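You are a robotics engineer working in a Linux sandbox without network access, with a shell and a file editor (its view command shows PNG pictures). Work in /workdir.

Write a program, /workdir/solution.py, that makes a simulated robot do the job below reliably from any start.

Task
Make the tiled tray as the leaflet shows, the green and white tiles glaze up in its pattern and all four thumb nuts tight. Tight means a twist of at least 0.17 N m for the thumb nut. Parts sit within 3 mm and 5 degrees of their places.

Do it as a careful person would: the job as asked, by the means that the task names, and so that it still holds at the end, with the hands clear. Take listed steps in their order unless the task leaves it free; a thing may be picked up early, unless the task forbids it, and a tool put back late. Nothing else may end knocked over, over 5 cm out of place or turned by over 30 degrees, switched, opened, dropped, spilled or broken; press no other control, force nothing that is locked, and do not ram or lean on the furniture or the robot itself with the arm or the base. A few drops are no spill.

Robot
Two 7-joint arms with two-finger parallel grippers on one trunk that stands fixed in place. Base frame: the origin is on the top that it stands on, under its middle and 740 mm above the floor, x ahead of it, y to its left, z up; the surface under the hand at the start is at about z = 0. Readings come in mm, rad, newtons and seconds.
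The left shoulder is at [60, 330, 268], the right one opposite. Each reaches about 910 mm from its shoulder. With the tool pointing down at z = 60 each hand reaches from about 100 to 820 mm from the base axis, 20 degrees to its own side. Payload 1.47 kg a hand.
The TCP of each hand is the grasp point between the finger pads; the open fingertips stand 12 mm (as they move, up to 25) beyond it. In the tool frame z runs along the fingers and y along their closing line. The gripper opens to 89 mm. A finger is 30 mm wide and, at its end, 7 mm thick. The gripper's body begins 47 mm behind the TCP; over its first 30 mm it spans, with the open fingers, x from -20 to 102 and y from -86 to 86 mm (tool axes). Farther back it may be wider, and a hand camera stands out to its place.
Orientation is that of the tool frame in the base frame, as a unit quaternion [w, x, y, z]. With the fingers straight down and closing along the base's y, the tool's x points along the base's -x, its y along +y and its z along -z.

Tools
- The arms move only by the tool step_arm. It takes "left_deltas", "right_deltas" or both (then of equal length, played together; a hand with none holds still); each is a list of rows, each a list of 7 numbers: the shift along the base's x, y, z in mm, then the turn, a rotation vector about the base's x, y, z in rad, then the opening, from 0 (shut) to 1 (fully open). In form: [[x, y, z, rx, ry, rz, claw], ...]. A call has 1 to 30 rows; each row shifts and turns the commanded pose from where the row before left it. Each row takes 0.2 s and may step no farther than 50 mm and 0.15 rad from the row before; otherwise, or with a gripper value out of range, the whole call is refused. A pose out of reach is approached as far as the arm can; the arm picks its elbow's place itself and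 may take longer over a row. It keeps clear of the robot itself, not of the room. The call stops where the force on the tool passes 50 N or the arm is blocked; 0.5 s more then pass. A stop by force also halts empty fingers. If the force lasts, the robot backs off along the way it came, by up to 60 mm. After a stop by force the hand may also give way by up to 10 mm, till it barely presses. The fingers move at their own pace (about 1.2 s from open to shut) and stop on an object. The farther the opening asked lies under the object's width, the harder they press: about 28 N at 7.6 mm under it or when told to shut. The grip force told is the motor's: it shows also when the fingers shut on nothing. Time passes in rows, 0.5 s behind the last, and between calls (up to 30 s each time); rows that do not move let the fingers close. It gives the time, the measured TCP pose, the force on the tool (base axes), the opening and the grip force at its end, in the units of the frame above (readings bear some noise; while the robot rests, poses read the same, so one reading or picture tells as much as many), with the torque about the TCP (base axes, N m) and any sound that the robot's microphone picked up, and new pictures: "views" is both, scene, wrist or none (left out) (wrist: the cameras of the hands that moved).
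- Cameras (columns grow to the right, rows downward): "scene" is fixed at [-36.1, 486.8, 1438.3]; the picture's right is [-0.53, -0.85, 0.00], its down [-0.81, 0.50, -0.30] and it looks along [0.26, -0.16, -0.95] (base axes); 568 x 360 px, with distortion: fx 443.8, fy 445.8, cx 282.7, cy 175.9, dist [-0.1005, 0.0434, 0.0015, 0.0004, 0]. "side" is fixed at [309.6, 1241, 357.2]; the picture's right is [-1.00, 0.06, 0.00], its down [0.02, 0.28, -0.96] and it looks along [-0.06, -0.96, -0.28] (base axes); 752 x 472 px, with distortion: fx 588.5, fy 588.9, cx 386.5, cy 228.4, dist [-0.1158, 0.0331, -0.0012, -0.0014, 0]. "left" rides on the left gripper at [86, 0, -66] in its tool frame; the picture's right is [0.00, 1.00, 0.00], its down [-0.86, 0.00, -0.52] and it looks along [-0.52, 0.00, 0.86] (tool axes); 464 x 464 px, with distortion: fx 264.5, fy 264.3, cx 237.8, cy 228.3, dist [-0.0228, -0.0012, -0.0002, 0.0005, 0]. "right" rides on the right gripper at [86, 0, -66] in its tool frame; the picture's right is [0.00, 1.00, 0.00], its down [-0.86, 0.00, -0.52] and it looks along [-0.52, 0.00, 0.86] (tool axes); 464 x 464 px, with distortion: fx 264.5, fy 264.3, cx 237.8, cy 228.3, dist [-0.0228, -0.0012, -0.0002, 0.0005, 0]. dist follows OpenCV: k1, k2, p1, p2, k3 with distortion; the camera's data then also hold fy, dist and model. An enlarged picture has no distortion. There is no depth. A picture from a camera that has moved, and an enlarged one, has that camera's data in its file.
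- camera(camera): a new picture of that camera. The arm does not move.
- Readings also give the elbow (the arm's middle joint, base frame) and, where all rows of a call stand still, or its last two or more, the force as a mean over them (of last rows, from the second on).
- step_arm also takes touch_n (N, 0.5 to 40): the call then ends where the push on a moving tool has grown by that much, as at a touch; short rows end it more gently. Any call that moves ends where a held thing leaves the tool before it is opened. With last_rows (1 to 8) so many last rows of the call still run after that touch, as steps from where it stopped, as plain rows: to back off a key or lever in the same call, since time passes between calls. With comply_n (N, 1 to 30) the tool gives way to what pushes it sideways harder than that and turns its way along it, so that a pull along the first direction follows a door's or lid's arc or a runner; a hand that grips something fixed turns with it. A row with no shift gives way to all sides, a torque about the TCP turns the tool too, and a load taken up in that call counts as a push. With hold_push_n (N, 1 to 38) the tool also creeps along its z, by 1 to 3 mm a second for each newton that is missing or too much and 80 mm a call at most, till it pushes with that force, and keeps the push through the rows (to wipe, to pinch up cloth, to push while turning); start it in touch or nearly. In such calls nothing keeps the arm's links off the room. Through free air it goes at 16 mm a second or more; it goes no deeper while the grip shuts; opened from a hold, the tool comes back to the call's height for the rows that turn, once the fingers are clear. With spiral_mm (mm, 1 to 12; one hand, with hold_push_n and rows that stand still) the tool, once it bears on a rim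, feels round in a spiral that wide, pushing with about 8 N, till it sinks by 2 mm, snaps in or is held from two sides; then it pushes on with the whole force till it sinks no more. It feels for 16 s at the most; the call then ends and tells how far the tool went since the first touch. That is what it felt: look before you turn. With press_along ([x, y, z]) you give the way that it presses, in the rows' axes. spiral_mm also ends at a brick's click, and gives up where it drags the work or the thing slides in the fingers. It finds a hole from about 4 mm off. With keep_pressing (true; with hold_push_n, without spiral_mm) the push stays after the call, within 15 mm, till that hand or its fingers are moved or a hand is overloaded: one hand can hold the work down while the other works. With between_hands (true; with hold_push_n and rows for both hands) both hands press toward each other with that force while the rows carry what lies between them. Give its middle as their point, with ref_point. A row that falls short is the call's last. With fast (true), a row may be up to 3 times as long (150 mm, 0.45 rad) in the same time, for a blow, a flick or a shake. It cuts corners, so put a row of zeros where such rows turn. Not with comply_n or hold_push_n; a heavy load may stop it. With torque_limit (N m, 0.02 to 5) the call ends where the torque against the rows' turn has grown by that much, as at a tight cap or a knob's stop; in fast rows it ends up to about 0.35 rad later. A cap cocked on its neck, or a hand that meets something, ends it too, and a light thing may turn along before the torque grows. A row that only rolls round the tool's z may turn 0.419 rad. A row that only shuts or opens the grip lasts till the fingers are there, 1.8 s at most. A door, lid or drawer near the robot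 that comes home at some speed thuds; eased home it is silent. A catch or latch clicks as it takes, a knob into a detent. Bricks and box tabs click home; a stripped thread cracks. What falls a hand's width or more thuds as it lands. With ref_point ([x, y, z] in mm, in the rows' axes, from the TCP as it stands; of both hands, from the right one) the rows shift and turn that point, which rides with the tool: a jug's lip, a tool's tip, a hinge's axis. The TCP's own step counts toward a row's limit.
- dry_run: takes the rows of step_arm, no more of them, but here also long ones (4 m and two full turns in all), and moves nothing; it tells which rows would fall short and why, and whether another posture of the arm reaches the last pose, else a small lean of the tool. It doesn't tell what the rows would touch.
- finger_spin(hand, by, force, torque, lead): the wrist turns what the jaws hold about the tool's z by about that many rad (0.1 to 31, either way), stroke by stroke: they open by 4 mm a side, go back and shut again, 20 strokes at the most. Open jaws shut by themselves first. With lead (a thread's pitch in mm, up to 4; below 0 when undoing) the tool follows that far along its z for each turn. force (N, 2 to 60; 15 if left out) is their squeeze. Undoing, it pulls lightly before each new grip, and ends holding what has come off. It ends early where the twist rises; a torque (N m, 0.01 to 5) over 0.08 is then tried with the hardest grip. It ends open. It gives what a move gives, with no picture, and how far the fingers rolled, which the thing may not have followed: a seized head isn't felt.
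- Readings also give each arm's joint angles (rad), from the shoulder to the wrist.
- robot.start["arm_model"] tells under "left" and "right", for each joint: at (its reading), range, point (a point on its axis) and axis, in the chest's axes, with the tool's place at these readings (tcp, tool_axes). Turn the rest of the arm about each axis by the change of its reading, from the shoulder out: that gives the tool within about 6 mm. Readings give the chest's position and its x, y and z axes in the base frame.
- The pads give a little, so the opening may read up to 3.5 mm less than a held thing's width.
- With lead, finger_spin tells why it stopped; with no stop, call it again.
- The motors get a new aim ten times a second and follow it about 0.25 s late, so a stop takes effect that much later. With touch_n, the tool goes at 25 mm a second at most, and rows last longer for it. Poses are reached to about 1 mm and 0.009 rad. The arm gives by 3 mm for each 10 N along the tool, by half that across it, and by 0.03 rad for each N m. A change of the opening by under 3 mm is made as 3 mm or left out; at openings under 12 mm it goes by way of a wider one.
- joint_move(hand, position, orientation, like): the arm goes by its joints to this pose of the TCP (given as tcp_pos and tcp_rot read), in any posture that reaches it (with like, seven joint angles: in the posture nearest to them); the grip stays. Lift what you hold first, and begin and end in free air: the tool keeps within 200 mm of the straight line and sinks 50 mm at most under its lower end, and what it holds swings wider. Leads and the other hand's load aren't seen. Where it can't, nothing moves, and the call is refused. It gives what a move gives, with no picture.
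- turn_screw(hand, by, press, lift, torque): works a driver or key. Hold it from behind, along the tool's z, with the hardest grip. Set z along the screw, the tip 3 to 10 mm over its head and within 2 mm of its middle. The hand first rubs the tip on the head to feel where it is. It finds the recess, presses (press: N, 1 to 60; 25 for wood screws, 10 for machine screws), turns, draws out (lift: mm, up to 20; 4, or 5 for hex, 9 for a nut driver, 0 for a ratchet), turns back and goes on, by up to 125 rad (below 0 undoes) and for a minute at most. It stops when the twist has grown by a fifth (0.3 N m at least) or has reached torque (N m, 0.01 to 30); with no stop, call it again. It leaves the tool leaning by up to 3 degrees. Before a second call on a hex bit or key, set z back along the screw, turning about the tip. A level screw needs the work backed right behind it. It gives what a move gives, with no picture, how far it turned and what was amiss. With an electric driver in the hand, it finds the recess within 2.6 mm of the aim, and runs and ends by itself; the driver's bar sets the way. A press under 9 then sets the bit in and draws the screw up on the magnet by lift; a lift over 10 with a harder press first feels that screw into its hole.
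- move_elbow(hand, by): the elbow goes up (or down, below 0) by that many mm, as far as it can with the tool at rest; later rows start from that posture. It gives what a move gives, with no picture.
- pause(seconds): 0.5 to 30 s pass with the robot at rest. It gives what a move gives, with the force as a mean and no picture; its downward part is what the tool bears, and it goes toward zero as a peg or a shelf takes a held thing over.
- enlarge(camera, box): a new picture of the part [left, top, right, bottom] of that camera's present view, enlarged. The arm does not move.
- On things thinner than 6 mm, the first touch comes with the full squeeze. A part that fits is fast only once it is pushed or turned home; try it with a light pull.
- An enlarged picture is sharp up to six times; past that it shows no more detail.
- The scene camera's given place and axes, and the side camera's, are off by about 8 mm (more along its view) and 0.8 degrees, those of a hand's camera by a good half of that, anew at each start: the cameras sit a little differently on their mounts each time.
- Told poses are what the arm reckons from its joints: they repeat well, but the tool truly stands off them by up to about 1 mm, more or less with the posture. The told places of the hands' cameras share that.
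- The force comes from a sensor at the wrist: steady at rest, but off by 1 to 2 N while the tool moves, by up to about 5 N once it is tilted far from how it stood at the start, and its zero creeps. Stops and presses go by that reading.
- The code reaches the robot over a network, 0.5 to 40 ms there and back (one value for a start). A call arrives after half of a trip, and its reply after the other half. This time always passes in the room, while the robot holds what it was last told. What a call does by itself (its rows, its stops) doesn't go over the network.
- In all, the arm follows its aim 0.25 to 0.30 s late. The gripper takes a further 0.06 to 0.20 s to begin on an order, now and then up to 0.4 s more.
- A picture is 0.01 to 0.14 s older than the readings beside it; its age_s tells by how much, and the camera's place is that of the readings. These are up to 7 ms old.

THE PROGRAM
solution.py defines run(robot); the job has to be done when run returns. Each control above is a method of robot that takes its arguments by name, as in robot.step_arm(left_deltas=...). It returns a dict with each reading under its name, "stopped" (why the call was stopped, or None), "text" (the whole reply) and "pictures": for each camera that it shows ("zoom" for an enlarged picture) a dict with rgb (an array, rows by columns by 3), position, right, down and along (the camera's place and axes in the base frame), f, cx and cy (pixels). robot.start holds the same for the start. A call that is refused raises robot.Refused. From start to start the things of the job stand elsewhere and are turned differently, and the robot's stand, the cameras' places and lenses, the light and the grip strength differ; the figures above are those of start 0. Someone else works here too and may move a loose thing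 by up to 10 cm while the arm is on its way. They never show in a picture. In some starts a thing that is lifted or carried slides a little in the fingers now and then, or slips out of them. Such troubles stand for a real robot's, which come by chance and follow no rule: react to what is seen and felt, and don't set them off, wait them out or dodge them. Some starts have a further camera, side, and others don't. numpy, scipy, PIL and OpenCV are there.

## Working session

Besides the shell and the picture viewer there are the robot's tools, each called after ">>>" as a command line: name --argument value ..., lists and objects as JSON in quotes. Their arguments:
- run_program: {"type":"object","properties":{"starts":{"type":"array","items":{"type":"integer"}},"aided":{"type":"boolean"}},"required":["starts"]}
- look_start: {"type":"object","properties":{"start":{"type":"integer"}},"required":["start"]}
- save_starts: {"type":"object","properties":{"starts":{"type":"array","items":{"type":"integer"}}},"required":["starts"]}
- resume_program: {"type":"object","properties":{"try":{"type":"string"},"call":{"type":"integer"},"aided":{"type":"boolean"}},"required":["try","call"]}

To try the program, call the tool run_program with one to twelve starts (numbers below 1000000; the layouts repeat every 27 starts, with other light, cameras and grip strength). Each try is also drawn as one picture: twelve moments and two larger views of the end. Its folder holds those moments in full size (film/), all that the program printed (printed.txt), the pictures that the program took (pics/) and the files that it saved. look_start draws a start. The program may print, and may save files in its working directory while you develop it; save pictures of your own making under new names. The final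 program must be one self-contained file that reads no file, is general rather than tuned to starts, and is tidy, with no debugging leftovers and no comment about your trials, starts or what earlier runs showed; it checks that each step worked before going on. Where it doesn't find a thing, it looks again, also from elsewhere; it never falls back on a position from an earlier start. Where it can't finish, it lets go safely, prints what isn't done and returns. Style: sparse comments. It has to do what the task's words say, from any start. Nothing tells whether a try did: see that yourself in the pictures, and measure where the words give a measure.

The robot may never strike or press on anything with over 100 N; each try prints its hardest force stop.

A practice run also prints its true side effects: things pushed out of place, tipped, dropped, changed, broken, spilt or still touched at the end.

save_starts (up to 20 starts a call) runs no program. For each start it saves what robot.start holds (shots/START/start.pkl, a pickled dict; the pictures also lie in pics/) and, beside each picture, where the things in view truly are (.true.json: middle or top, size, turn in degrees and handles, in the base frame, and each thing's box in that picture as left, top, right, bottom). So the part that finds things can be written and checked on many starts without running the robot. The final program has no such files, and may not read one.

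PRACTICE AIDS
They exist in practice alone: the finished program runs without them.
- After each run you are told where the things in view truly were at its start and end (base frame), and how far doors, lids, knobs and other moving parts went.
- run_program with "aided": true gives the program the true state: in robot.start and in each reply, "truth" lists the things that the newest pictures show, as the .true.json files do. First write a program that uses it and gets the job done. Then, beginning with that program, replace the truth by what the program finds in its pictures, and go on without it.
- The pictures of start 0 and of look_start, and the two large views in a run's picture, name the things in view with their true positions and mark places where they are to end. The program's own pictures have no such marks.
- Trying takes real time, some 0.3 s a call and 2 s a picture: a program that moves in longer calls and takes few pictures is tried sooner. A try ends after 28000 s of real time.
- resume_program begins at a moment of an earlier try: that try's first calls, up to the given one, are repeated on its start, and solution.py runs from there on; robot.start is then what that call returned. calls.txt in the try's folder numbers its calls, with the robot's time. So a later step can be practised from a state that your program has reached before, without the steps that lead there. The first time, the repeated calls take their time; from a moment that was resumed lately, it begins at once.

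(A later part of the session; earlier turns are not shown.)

View /workdir/dev/a.png

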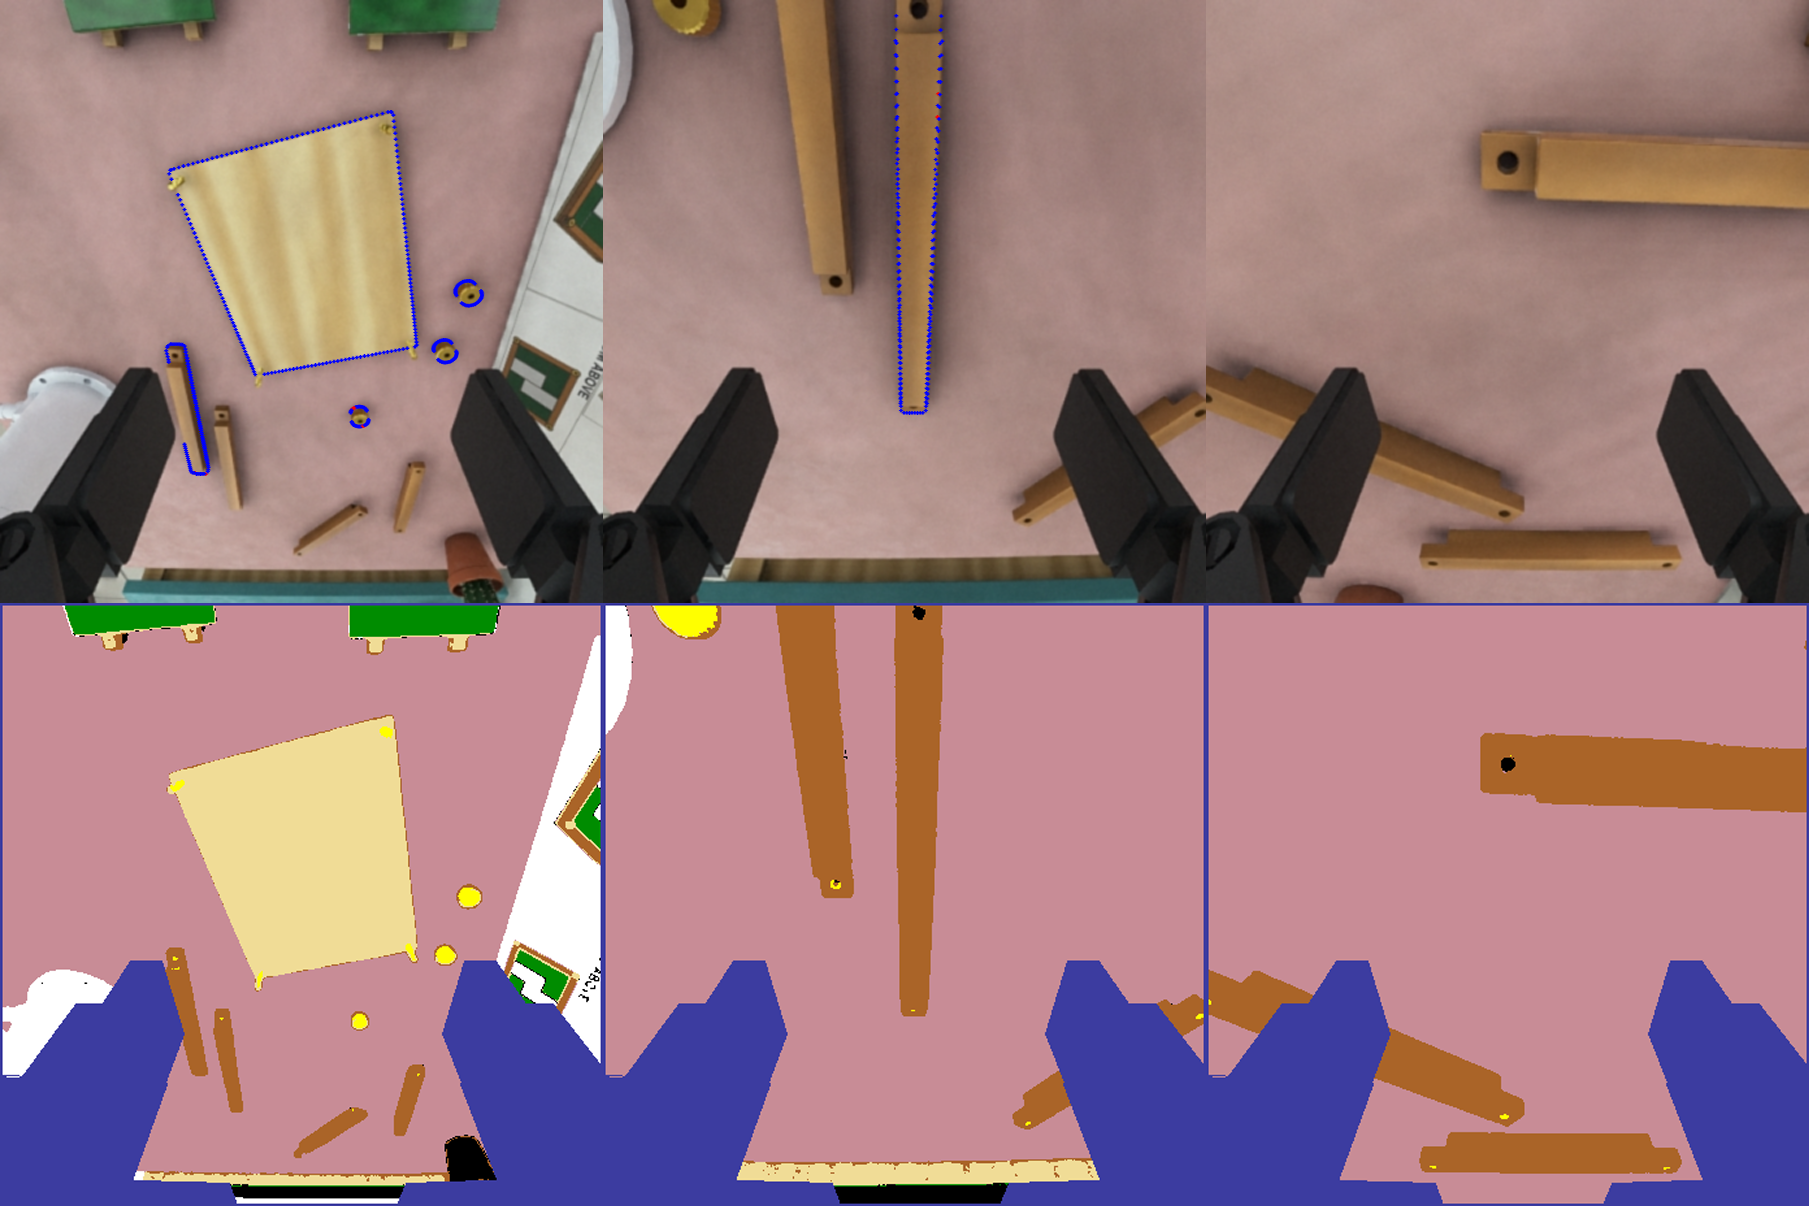

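```bash
cd /workdir && ls -la . dev src runs && cat src/a_vision.py
```

```text
.:
total 44
drwxr-xr-x  8 agent agent 4096 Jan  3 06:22 .
drwxr-xr-x 22 root  root  4096 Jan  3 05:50 ..
drwxr-xr-x  2 agent agent 4096 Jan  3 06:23 dev
drwxr-xr-x  2 agent agent 4096 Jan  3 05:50 pics
drwxr-xr-x  8 agent agent 4096 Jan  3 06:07 runs
drwxr-xr-x 29 agent agent 4096 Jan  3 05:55 shots
-rw-r--r--  1 agent agent 9199 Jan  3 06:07 solution.py
drwxr-xr-x  2 agent agent 4096 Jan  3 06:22 src
drwxr-xr-x  3 agent agent 4096 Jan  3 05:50 start0

dev:
total 8672
drwxr-xr-x 2 agent agent    4096 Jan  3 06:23 .
drwxr-xr-x 8 agent agent    4096 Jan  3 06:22 ..
-rw-r--r-- 1 agent agent     256 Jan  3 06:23 E13.npy
-rw-r--r-- 1 agent agent 1086922 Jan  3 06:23 a.png
-rw-r--r-- 1 agent agent     476 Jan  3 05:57 cat.py
-rw-r--r-- 1 agent agent    1834 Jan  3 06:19 col.py
-rw-r--r-- 1 agent agent    2005 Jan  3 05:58 e1.py
-rw-r--r-- 1 agent agent    1152 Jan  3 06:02 e2.py
-rw-r--r-- 1 agent agent    1564 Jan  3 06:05 e3.py
-rw-r--r-- 1 agent agent    3872 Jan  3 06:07 e4.py
-rw-r--r-- 1 agent agent    4200 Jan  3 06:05 fit0.py
-rw-r--r-- 1 agent agent    1456 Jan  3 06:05 kin0.py
-rw-r--r-- 1 agent agent    2102 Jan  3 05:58 lib0.py
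-rw-r--r-- 1 agent agent    1769 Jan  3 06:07 lib1.py
-rw-r--r-- 1 agent agent 2562990 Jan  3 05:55 m0.png
-rw-r--r-- 1 agent agent 2559866 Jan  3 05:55 m1.png
-rw-r--r-- 1 agent agent 2585530 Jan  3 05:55 m2.png
-rw-r--r-- 1 agent agent     671 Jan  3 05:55 mont.py
-rw-r--r-- 1 agent agent     844 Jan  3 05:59 show.py
-rw-r--r-- 1 agent agent     641 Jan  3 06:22 t1.py
-rw-r--r-- 1 agent agent     716 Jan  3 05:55 truth.py
-rw-r--r-- 1 agent agent    1216 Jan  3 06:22 tv.py

runs:
total 32
drwxr-xr-x 8 agent agent 4096 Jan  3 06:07 .
drwxr-xr-x 8 agent agent 4096 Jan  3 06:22 ..
drwxr-xr-x 3 agent agent 4096 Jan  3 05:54 002_start1
drwxr-xr-x 4 agent agent 4096 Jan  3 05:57 004_start25
drwxr-xr-x 4 agent agent 4096 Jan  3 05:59 005_start13
drwxr-xr-x 4 agent agent 4096 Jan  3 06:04 006_start13
drwxr-xr-x 4 agent agent 4096 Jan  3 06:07 007_start13
drwxr-xr-x 4 agent agent 4096 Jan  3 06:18 008_start13

src:
total 28
drwxr-xr-x 2 agent agent  4096 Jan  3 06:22 .
drwxr-xr-x 8 agent agent  4096 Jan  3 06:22 ..
-rw-r--r-- 1 agent agent 19410 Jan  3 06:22 a_vision.py
"""Assembles the tiled tray: long rails, white tiles, green tiles, short rails, thumb nuts.

Lengths are in mm, angles in rad, poses are 4x4 matrices in the base frame.
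A part's frame has x along its length and its origin in the middle of its underside.
"""
import itertools
from collections import namedtuple

import cv2
import numpy as np
from numpy.linalg import inv, norm
from scipy import ndimage
from scipy.spatial.transform import Rotation

PI = np.pi

# ---------------------------------------------------------------- the kit

BOARD_TOP, RAIL_TOP, STUD_TOP, REST_TOP = 10, 30, 37, 12
STUDS = [(u, v) for u in (-111, 111) for v in (-86, 86)]
NUT_RADIUS, NUT_HEIGHT, NUT_BORE = 10.8, 16, 3.3
BOXES = {
    'board': [(-120, -95, 0, 120, 95, BOARD_TOP)]
             + [(u - 3, v - 3, 0, u + 3, v + 3, STUD_TOP) for u, v in STUDS],
    'long rail': [(-120, -9, 0, 120, 9, 10), (-101.5, -9, 0, 101.5, 9, 20)],
    'short rail': [(-95, -9, 10, 95, 9, 20), (-76.5, -9, 0, 76.5, 9, 20)],
    'white tile': [(-50, -24.5, 0, 50, 24.5, 9)],
    'green tile': [(-50, -24.5, 0, 50, 24.5, 9)],
    'thumb nut': [(-11, -6, 0, 11, 6, NUT_HEIGHT), (-6, -11, 0, 6, 11, NUT_HEIGHT)],
    'rest': [(-35, -34, 0, 35, 34, REST_TOP)],
}
KIT = {'long rail': 2, 'short rail': 2, 'white tile': 2, 'green tile': 4, 'thumb nut': 4}
OTHER, TABLE, PLY, WOOD, BRASS, GREEN, WHITE, UNSEEN = range(8)
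MATERIAL = {'board': PLY, 'rest': PLY, 'long rail': WOOD, 'short rail': WOOD,
            'white tile': WHITE, 'green tile': GREEN, 'thumb nut': BRASS}
ROUNDING = {PLY: 0.6, WOOD: 0.6, WHITE: 1.2, GREEN: 1.2, BRASS: 1.5}


# ---------------------------------------------------------------- geometry

def pose(x=0.0, y=0.0, z=0.0, yaw=0.0):
    c, s = np.cos(yaw), np.sin(yaw)
    return np.array([[c, -s, 0, x], [s, c, 0, y], [0, 0, 1, z], [0, 0, 0, 1.0]])


def twist(six):
    T = np.eye(4)
    T[:3, :3] = cv2.Rodrigues(np.array(six[3:6], float))[0]
    T[:3, 3] = six[:3]
    return T


def apply(T, points):
    return np.asarray(points, float) @ T[:3, :3].T + T[:3, 3]


def yaw_of(T):
    return np.arctan2(-T[0, 1], T[1, 1])


def wrap(angle, period=2 * PI):
    return (angle + period / 2) % period - period / 2


def unit(vectors):
    return vectors / np.maximum(norm(vectors, axis=-1, keepdims=True), 1e-9)


def difference(a, b):
    """Shift and rotation vector, in base axes, that lead from pose a to pose b."""
    turn = Rotation.from_matrix(b[:3, :3] @ a[:3, :3].T).as_rotvec()
    return np.r_[b[:3, 3] - a[:3, 3], turn]


def advanced(T, six):
    out = twist(six)
    out[:3, :3] = out[:3, :3] @ T[:3, :3]
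    out[:3, 3] += T[:3, 3]
    return out


def box_points(boxes, step):
    """Points that fill the boxes, their corners included."""
    grids = [np.meshgrid(*[np.linspace(b[i], b[i + 3], int((b[i + 3] - b[i]) / step) + 2) for i in range(3)])
             for b in boxes]
    return np.vstack([np.stack(grid, -1).reshape(-1, 3) for grid in grids])


def tip_reach(opening):
    """How far the fingertips stand beyond the TCP; the fingers swing on links."""
    return np.sqrt(55 ** 2 - (opening / 2 - 8.9) ** 2) - 29.6


def finger_boxes(opening):
    y, z = opening / 2, tip_reach(opening)
    one = [(-15, y, z - 17, 15, y + 7, z), (-16, y, z - 42, 16, y + 13, z - 17),
           (-19, y + 2, z - 60, 19, y + 27, z - 38), (-19, min(y + 2, 14), -72, 19, y + 42, z - 54)]
    return one + [(a, -e, c, d, -b, f) for a, b, c, d, e, f in one]


class Part:
    def __init__(self, kind, T):
        self.kind, self.T = kind, T
        self.material = MATERIAL[kind]
        self.boxes = np.array(BOXES[kind], float)
        self.body = self.boxes[:1] if kind == 'board' else self.boxes
        self.size = self.body[:, 3:].max(0) - self.body[:, :3].min(0)

    @property
    def centre(self):
        return apply(self.T, [0, 0, self.size[2] / 2])

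    def points(self, step):
        return apply(self.T, box_points(self.body, step))

    def distance(self, points):
        """Signed distance of points from the part."""
        p = apply(inv(self.T), points)[..., None, :]
        d = np.maximum(self.boxes[:, :3] - p, p - self.boxes[:, 3:])
        return (norm(np.maximum(d, 0), axis=-1) + np.minimum(d.max(-1), 0)).min(-1)

    def hit(self, eye, points):
        """Where the rays from the eye enter the part: 1 at the points, inf for a miss."""
        back = inv(self.T)
        origin = apply(back, eye)
        ray = (apply(back, points) - origin)[:, None] + 1e-9
        a, b = (self.boxes[:, :3] - origin) / ray, (self.boxes[:, 3:] - origin) / ray
        near, far = np.minimum(a, b).max(-1), np.maximum(a, b).min(-1)
        return np.where(near < far, near, np.inf).min(-1)

    def outline(self, eye):
        """Points of the silhouette in the part's frame, with tangents and outward normals."""
        eye, r = apply(inv(self.T), eye), ROUNDING[self.material]
        rows = []
        if self.material == BRASS:
            a = np.arange(48) * PI / 24
            radial = np.c_[np.cos(a), np.sin(a), 0 * a]
            for z, side in ((r, -1), (NUT_HEIGHT - r, 1)):
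                p = radial * (NUT_RADIUS - r) + [0, 0, z]
                on = (((eye - p) * radial).sum(1) > 0) != (side * (eye[2] - z) > 0)
                rows.append(np.c_[p, np.cross([0, 0, 1], radial), radial + [0, 0, side]][on])
        else:
            for box, a in itertools.product(self.body, range(3)):
                ends, b, c = {-1: box[:3] + r, 1: box[3:] - r}, (a + 1) % 3, (a + 2) % 3
                n = int(5 + (box[a + 3] - box[a]) / 5)
                for sb, sc in itertools.product((-1, 1), repeat=2):
                    if (sb * (eye[b] - ends[sb][b]) > 0) != (sc * (eye[c] - ends[sc][c]) > 0):
                        edge = np.zeros((n, 9))
                        edge[:, a] = np.linspace(ends[-1][a] + 1.5, ends[1][a] - 1.5, n)
                        edge[:, [b, c, 3 + a, 6 + b, 6 + c]] = ends[sb][b], ends[sc][c], 1, sb, sc
                        rows.append(edge[1::3] if a == 2 else edge)
        p, tangent, away = np.split(np.vstack(rows), 3, axis=1)
        out = unit(np.cross(tangent, p - eye))
        out *= np.sign((out * away).sum(1, keepdims=True))
        return p + r * out, tangent, out


# ---------------------------------------------------------------- pictures

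def chroma(rgb):
    """Log ratios red to green and green to blue, and log brightness."""
    log = np.log(rgb + 8)
    return np.stack([log[..., 0] - log[..., 1], log[..., 1] - log[..., 2], log[..., 1]], -1)


def table_colour(colours, last):
    a, b, light = np.moveaxis(colours, -1, 0)
    if last is None:
        pink = (a > 0.08) & (a < 0.45) & (abs(b) < 0.2) & (a - b > 0.05)
    else:
        pink = np.hypot(a - last[0], b - last[1]) < 0.08
    pink &= light > 4.2
    if pink.mean() > 0.08:
        return np.median(colours[pink], 0)
    return np.array([0.23, 0.03, 5.0]) if last is None else last


def materials(colours):
    """The material of each pixel, from its colour relative to the table's."""
    a, b, light = np.moveaxis(colours, -1, 0)
    return np.select(
        [(a < -0.33) & (b > 0.02),
         (b > 0.57) | ((b > 0.46) & (a < -0.02)),
         (b > 0.13) & (a < 0.3) & (a > 0.22 * b - 0.07),
         (b > 0.13) & (a < 0.3),
         (a < -0.125) & (light > -0.25),
         (abs(a) < 0.125) & (b > -0.13) & (light > -1.1)],
        [GREEN, BRASS, WOOD, PLY, WHITE, TABLE], OTHER).astype(np.uint8)


def camera_pose(picture):
    u, _, v = np.linalg.svd(np.array([picture[k] for k in ('right', 'down', 'along')], float).T)
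    T = pose(*picture['position'])
    T[:3, :3] = u @ v
    return T


class View:
    def __init__(self, picture, error=np.eye(4), table=None):
        self.told = camera_pose(picture)
        self.T = self.told @ error
        self.focal = np.array([picture['f'], picture.get('fy', picture['f'])])
        self.middle = np.array([picture['cx'], picture['cy']]) - 0.5
        self.lens = picture.get('dist', np.zeros(5))
        self.rgb = cv2.GaussianBlur(np.asarray(picture['rgb'], np.float32), (0, 0), 0.6)
        colours = chroma(self.rgb)
        self.table = table_colour(colours, table)
        self.labels = materials(colours - self.table)
        self.labels[[0, 1, -2, -1]] = self.labels[:, [0, 1, -2, -1]] = UNSEEN
        self.tool, self.load = None, None

    @property
    def eye(self):
        return self.T[:3, 3]

    def hide_fingers(self, opening, margin):
        for box in finger_boxes(opening):
            corners = box_points([box + np.repeat([-margin, margin], 3)], 1000)
            hull = cv2.convexHull(self.project(apply(self.tool, corners)).round().astype(np.int32))
            cv2.fillConvexPoly(self.labels, hull, UNSEEN)

    def project(self, points):
        q = (np.asarray(points) - self.eye) @ self.T[:3, :3]
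        depth = np.maximum(q[..., 2], 1.0)
        x, y = q[..., 0] / depth, q[..., 1] / depth
        r2 = np.minimum(x * x + y * y, 2.5)
        k1, k2, p1, p2, k3 = self.lens
        gain = 1 + r2 * (k1 + r2 * (k2 + r2 * k3)) + 2 * (p1 * y.clip(-2, 2) + p2 * x.clip(-2, 2))
        return np.stack([x * gain + p2 * r2, y * gain + p1 * r2], -1) * self.focal + self.middle

    def label(self, pixels):
        at = np.rint(np.clip(pixels, 0, np.array(self.labels.shape[::-1]) - 1)).astype(int)
        return self.labels[at[..., 1], at[..., 0]]

    def label_at(self, points):
        return self.label(self.project(points))


def likeness(labels, material):
    """1 where the labels show that material, less for those that it is mistaken for."""
    table = np.zeros(UNSEEN + 1)
    table[material] = 1
    for other, value in {BRASS: {WOOD: 0.7, PLY: 0.5}, WOOD: {BRASS: 0.8, PLY: 0.4},
                         PLY: {WOOD: 0.6, BRASS: 0.6, WHITE: 0.5}, GREEN: {WHITE: 0.3}}.get(material, {}).items():
        table[other] = value
    return table[labels]


# ---------------------------------------------------------------- fitting shapes to edges

Edges = namedtuple('Edges', 'view points pixels normals found weights tangents share')
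Fit = namedtuple('Fit', 'support share spread')


def find_edges(view, part, others, reach):
    """Looks across the part's visible silhouette, reach mm to either side, for its edge."""
    local, tangent, out = part.outline(view.eye)
    points, beside = apply(part.T, local), apply(part.T, local + 0.9 * out)
    pixels = view.project(points)
    along = unit(view.project(apply(part.T, local + 0.2 * tangent)) - pixels)
    normals = np.c_[-along[:, 1], along[:, 0]]
    scale = ((view.project(beside) - pixels) * normals).sum(1) / 0.9
    normals *= np.sign(scale)[:, None]
    visible = (view.label(pixels + 3 * normals) != UNSEEN) & (view.label(pixels - 3 * normals) != UNSEEN)
    real = np.isinf(part.hit(view.eye, beside)) | (part.material == BRASS)
    for other in others:
        if other is not part and other.kind != 'rest':
            depth = other.hit(view.eye, beside)
            visible &= depth > (1.25 if other.material == part.material else 0.997)
    keep = visible & real
    points, pixels, along, normals = points[keep], pixels[keep], along[keep], normals[keep]
    share = keep.sum() / max(real.sum(), 1)
    if not keep.any():
        return Edges(view, points, pixels, normals, keep[keep], scale[keep], tangent[keep], share)

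    span = np.clip(reach * abs(scale[keep]), 2.5, 60)[:, None]
    offsets = np.arange(-int(2 * span.max()) - 10, int(2 * span.max()) + 11) / 2
    line = pixels[:, None] + offsets[:, None] * normals[:, None]
    profile = sum(cv2.remap(view.rgb, (line + k * along[:, None]).astype(np.float32), None, cv2.INTER_LINEAR,
                            borderMode=cv2.BORDER_REPLICATE) for k in (-1, 0, 1)) / 3
    labels = view.label(line)
    like = ndimage.uniform_filter1d(likeness(labels, part.material), 7, axis=1)
    inner, outer = like[:, 5:-15], like[:, 15:-5]
    colours = chroma(profile) * [1.5, 1.5, 0.8]
    step = norm(colours[:, 7:-13] - colours[:, 13:-7], axis=2)
    offsets = offsets[10:-10]
    score = step / (step + 0.3) * (0.15 + inner) * (1.15 - outer) * (1 - 0.4 * (offsets / span) ** 2)
    hidden = ndimage.maximum_filter1d(labels, 9, axis=1)[:, 10:-10] == UNSEEN
    score[(abs(offsets) > span) | hidden] = 0
    best, rows = score.argmax(1), np.arange(len(points))

    window = profile[rows[:, None], best[:, None] + np.arange(5, 16)]
    slope = np.einsum('ijk,ik->ij', np.diff(window, axis=1), window[:, -1] - window[:, 0]).clip(0) ** 2
    fine = slope @ (np.arange(10) / 2 - 2.25) / np.maximum(slope.sum(1), 1e-6)
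    found = (score[rows, best] > 0.07) & (step[rows, best] > 0.1)
    weights = np.where(points[:, 2] > part.centre[2], 1.0, 0.4)
    return Edges(view, points, pixels + (offsets[best] + fine)[:, None] * normals, normals,
                 found, weights, tangent[keep], share)


def misfit(edges, motion=np.eye(4)):
    return np.concatenate([((e.view.project(apply(motion, e.points)) - e.pixels) * e.normals).sum(1)
                           for e in edges])


def solve(residual, x, sigma, edges, reach):
    """Robust Gauss-Newton with a prior around zero; gives x and its covariance."""
    trust = np.concatenate([e.found * e.weights for e in edges])
    prior = np.diag(1 / sigma ** 2)
    for scale in np.geomspace(max(2 * reach, 1), max(reach / 4, 0.6), 4):
        r = residual(x)
        jacobian = np.stack([(residual(x + d) - r) / 1e-5 for d in np.eye(len(x)) * 1e-5], 1)
        step = np.zeros(len(x))
        for _ in range(4):
            weighted = jacobian.T * trust / (1 + ((r + jacobian @ step) / (2 * scale)) ** 2) ** 2
            covariance = inv(weighted @ jacobian + prior)
            step = -covariance @ (weighted @ r + prior @ x)
        x = x + step
    return x, covariance


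def reaches(first):
    return [r for r in (24, 12, 6, 3) if r <= first] + [1.2, 1.2]


def fit(views, parts, others, sigma, reach):
    """Moves the parts as one body onto their edges; sigma is its freedom in the first part's axes."""
    frame = parts[0].T @ pose(z=parts[0].size[2] / 2)
    back, before = inv(frame), [p.T for p in parts]
    x, sigma = np.zeros(6), np.array(sigma, float)
    for r in reaches(reach):
        undo = frame @ inv(twist(x)) @ back
        edges = [find_edges(v, p, [*parts, *others, *([v.load] if v.load else [])], r)
                 for v in views for p in parts]
        x, covariance = solve(lambda y: misfit(edges, frame @ twist(y) @ back @ undo), x, sigma, edges, r)
        for p, T in zip(parts, before):
            p.T = frame @ twist(x) @ back @ T
    slack = np.concatenate([np.maximum(1.3, 0.6 * e.view.focal[0] / norm(e.points - e.view.eye, axis=1))
                            for e in edges])
    good = np.concatenate([e.found for e in edges]) & (abs(misfit(edges, frame @ twist(x) @ back @ undo)) < slack)
    tangents = abs(np.vstack([e.tangents for e in edges]))
    groups = [tangents[:, 0] > 0.7, tangents[:, 1] > 0.7] if len(parts) == 1 else [tangents[:, 2] < 0.7]
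    support = min([good[g].mean() for g in groups if g.sum() > 3], default=0.0)
    return Fit(support, np.mean([e.share for e in edges]), np.sqrt(covariance.diagonal()[:2].max()))


def fit_mount(views, board):
    """Finds how a hand camera truly sits on its mount, from several views of the board."""
    start, x = board.T, np.zeros(9)
    sigma = np.array([8, 8, 8, 0.012, 0.012, 0.012, 30, 30, 0.2])

    def place(y):
        for v in views:
            v.T = v.told @ twist(y)
        return start @ pose(y[6], y[7], 0, y[8])

    for r in [24] + reaches(24):
        undo = inv(board.T)
        edges = [find_edges(v, board, [], r) for v in views]
        x, _ = solve(lambda y: misfit(edges, place(y) @ undo), x, sigma, edges, r)
        board.T = place(x)
    support = min(np.sum(e.found & (abs(misfit([e], board.T @ undo)) < 1.0)) / max(len(e.found), 30) for e in edges)
    return twist(x), support


def colour_match(view, part, others):
    """How well the part's inside has its colour, and how much of its surroundings is table."""
    grid = box_points([np.r_[-0.36 * part.size[:2], 0, 0.36 * part.size[:2], 0]], 6)
    points = apply(part.T, grid + [0, 0, part.size[2] * 0.7])
    labels = view.label_at(points)
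    seen = labels != UNSEEN
    for other in others:
        if other is not part and other.kind != 'rest':
            seen &= other.hit(view.eye, points) > 0.98
    local, _, out = part.outline(view.eye)
    around = view.label_at(apply(part.T, local + 7 * out))
    inside = likeness(labels[seen], part.material).sum() / max(seen.sum(), 1)
    return inside, np.sum(around == TABLE) / max(np.sum(around != UNSEEN), 1)


def lying(z_play=0.5):
    return [15, 15, z_play, 0.002, 0.002, 0.2]


def blobs(view, labels, heights, step=2.0):
    """Rectangles (pose, length, width) round the places that show those labels at all the heights."""
    radius = min(1.5 * view.eye[2], 520)
    axis = np.arange(-radius, radius, step)
    x, y = np.meshgrid(axis + view.eye[0], axis + view.eye[1])
    mask = np.all([np.isin(view.label_at(np.dstack([x, y, 0 * x + z])), labels) for z in heights], 0)
    mask = cv2.morphologyEx(ndimage.binary_fill_holes(mask).astype(np.uint8), cv2.MORPH_OPEN, np.ones((3, 3)))
    for contour in cv2.findContours(mask, cv2.RETR_EXTERNAL, cv2.CHAIN_APPROX_NONE)[0]:
        (cx, cy), (a, b), angle = cv2.minAreaRect(contour)
        yaw = np.radians(angle if a > b else angle + 90)
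        yield pose(x[0, 0] + cx * step, y[0, 0] + cy * step, 0, yaw), (max(a, b) + 1) * step, (min(a, b) + 1) * step


def candidates(view):
    for T, length, width in blobs(view, (WOOD, BRASS), (5, 10, 15)):
        if 150 < length < 275 and 10 < width < 38:
            yield [Part(kind, T) for kind in ('long rail', 'short rail')]
    for T, length, width in blobs(view, (WOOD, BRASS, PLY), (9,)):
        if length < 48 and 16 < width < 32:
            yield [Part('thumb nut', T)]
    for kind in ('white tile', 'green tile'):
        for T, length, width in blobs(view, (MATERIAL[kind],), (REST_TOP + 4, REST_TOP + 8)):
            if 80 < length < 122 and 36 < width < 68:
                yield [Part(kind, T @ pose(z=REST_TOP))]


def lying_freedom(part):
    return lying(6 if 'tile' in part.kind else 0.5)


def discover(view, known):
    """Parts that lie flat in the picture and aren't among the known ones."""
    new = []
    for options in candidates(view):
        if any(p.kind != 'rest' and p.distance(options[0].centre) < 6 for p in known + new):
            continue
        rated = []
        for part in options:
            result = fit([view], [part], known, lying_freedom(part), 6)
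            inside, on_table = colour_match(view, part, known)
            if result.support > 0.7 and result.share > 0.7 and result.spread < 3 and inside > 0.72 and on_table > 0.4:
                rated.append((result.support + inside, part))
        if rated:
            new.append(max(rated, key=lambda item: item[0])[1])
    return new


def discover_board(view):
    for T, length, width in blobs(view, (PLY,), (BOARD_TOP,)):
        if 200 < length < 280 and 150 < width < 230:
            for turn in (0, PI / 2):
                board = Part('board', T @ pose(yaw=turn))
                if fit([view], [board], [], [20, 20, 10, 0.02, 0.02, 0.2], 24).support > 0.6:
                    return Part('board', pose(*board.T[:2, 3], 0, yaw_of(board.T)))
    return None
```

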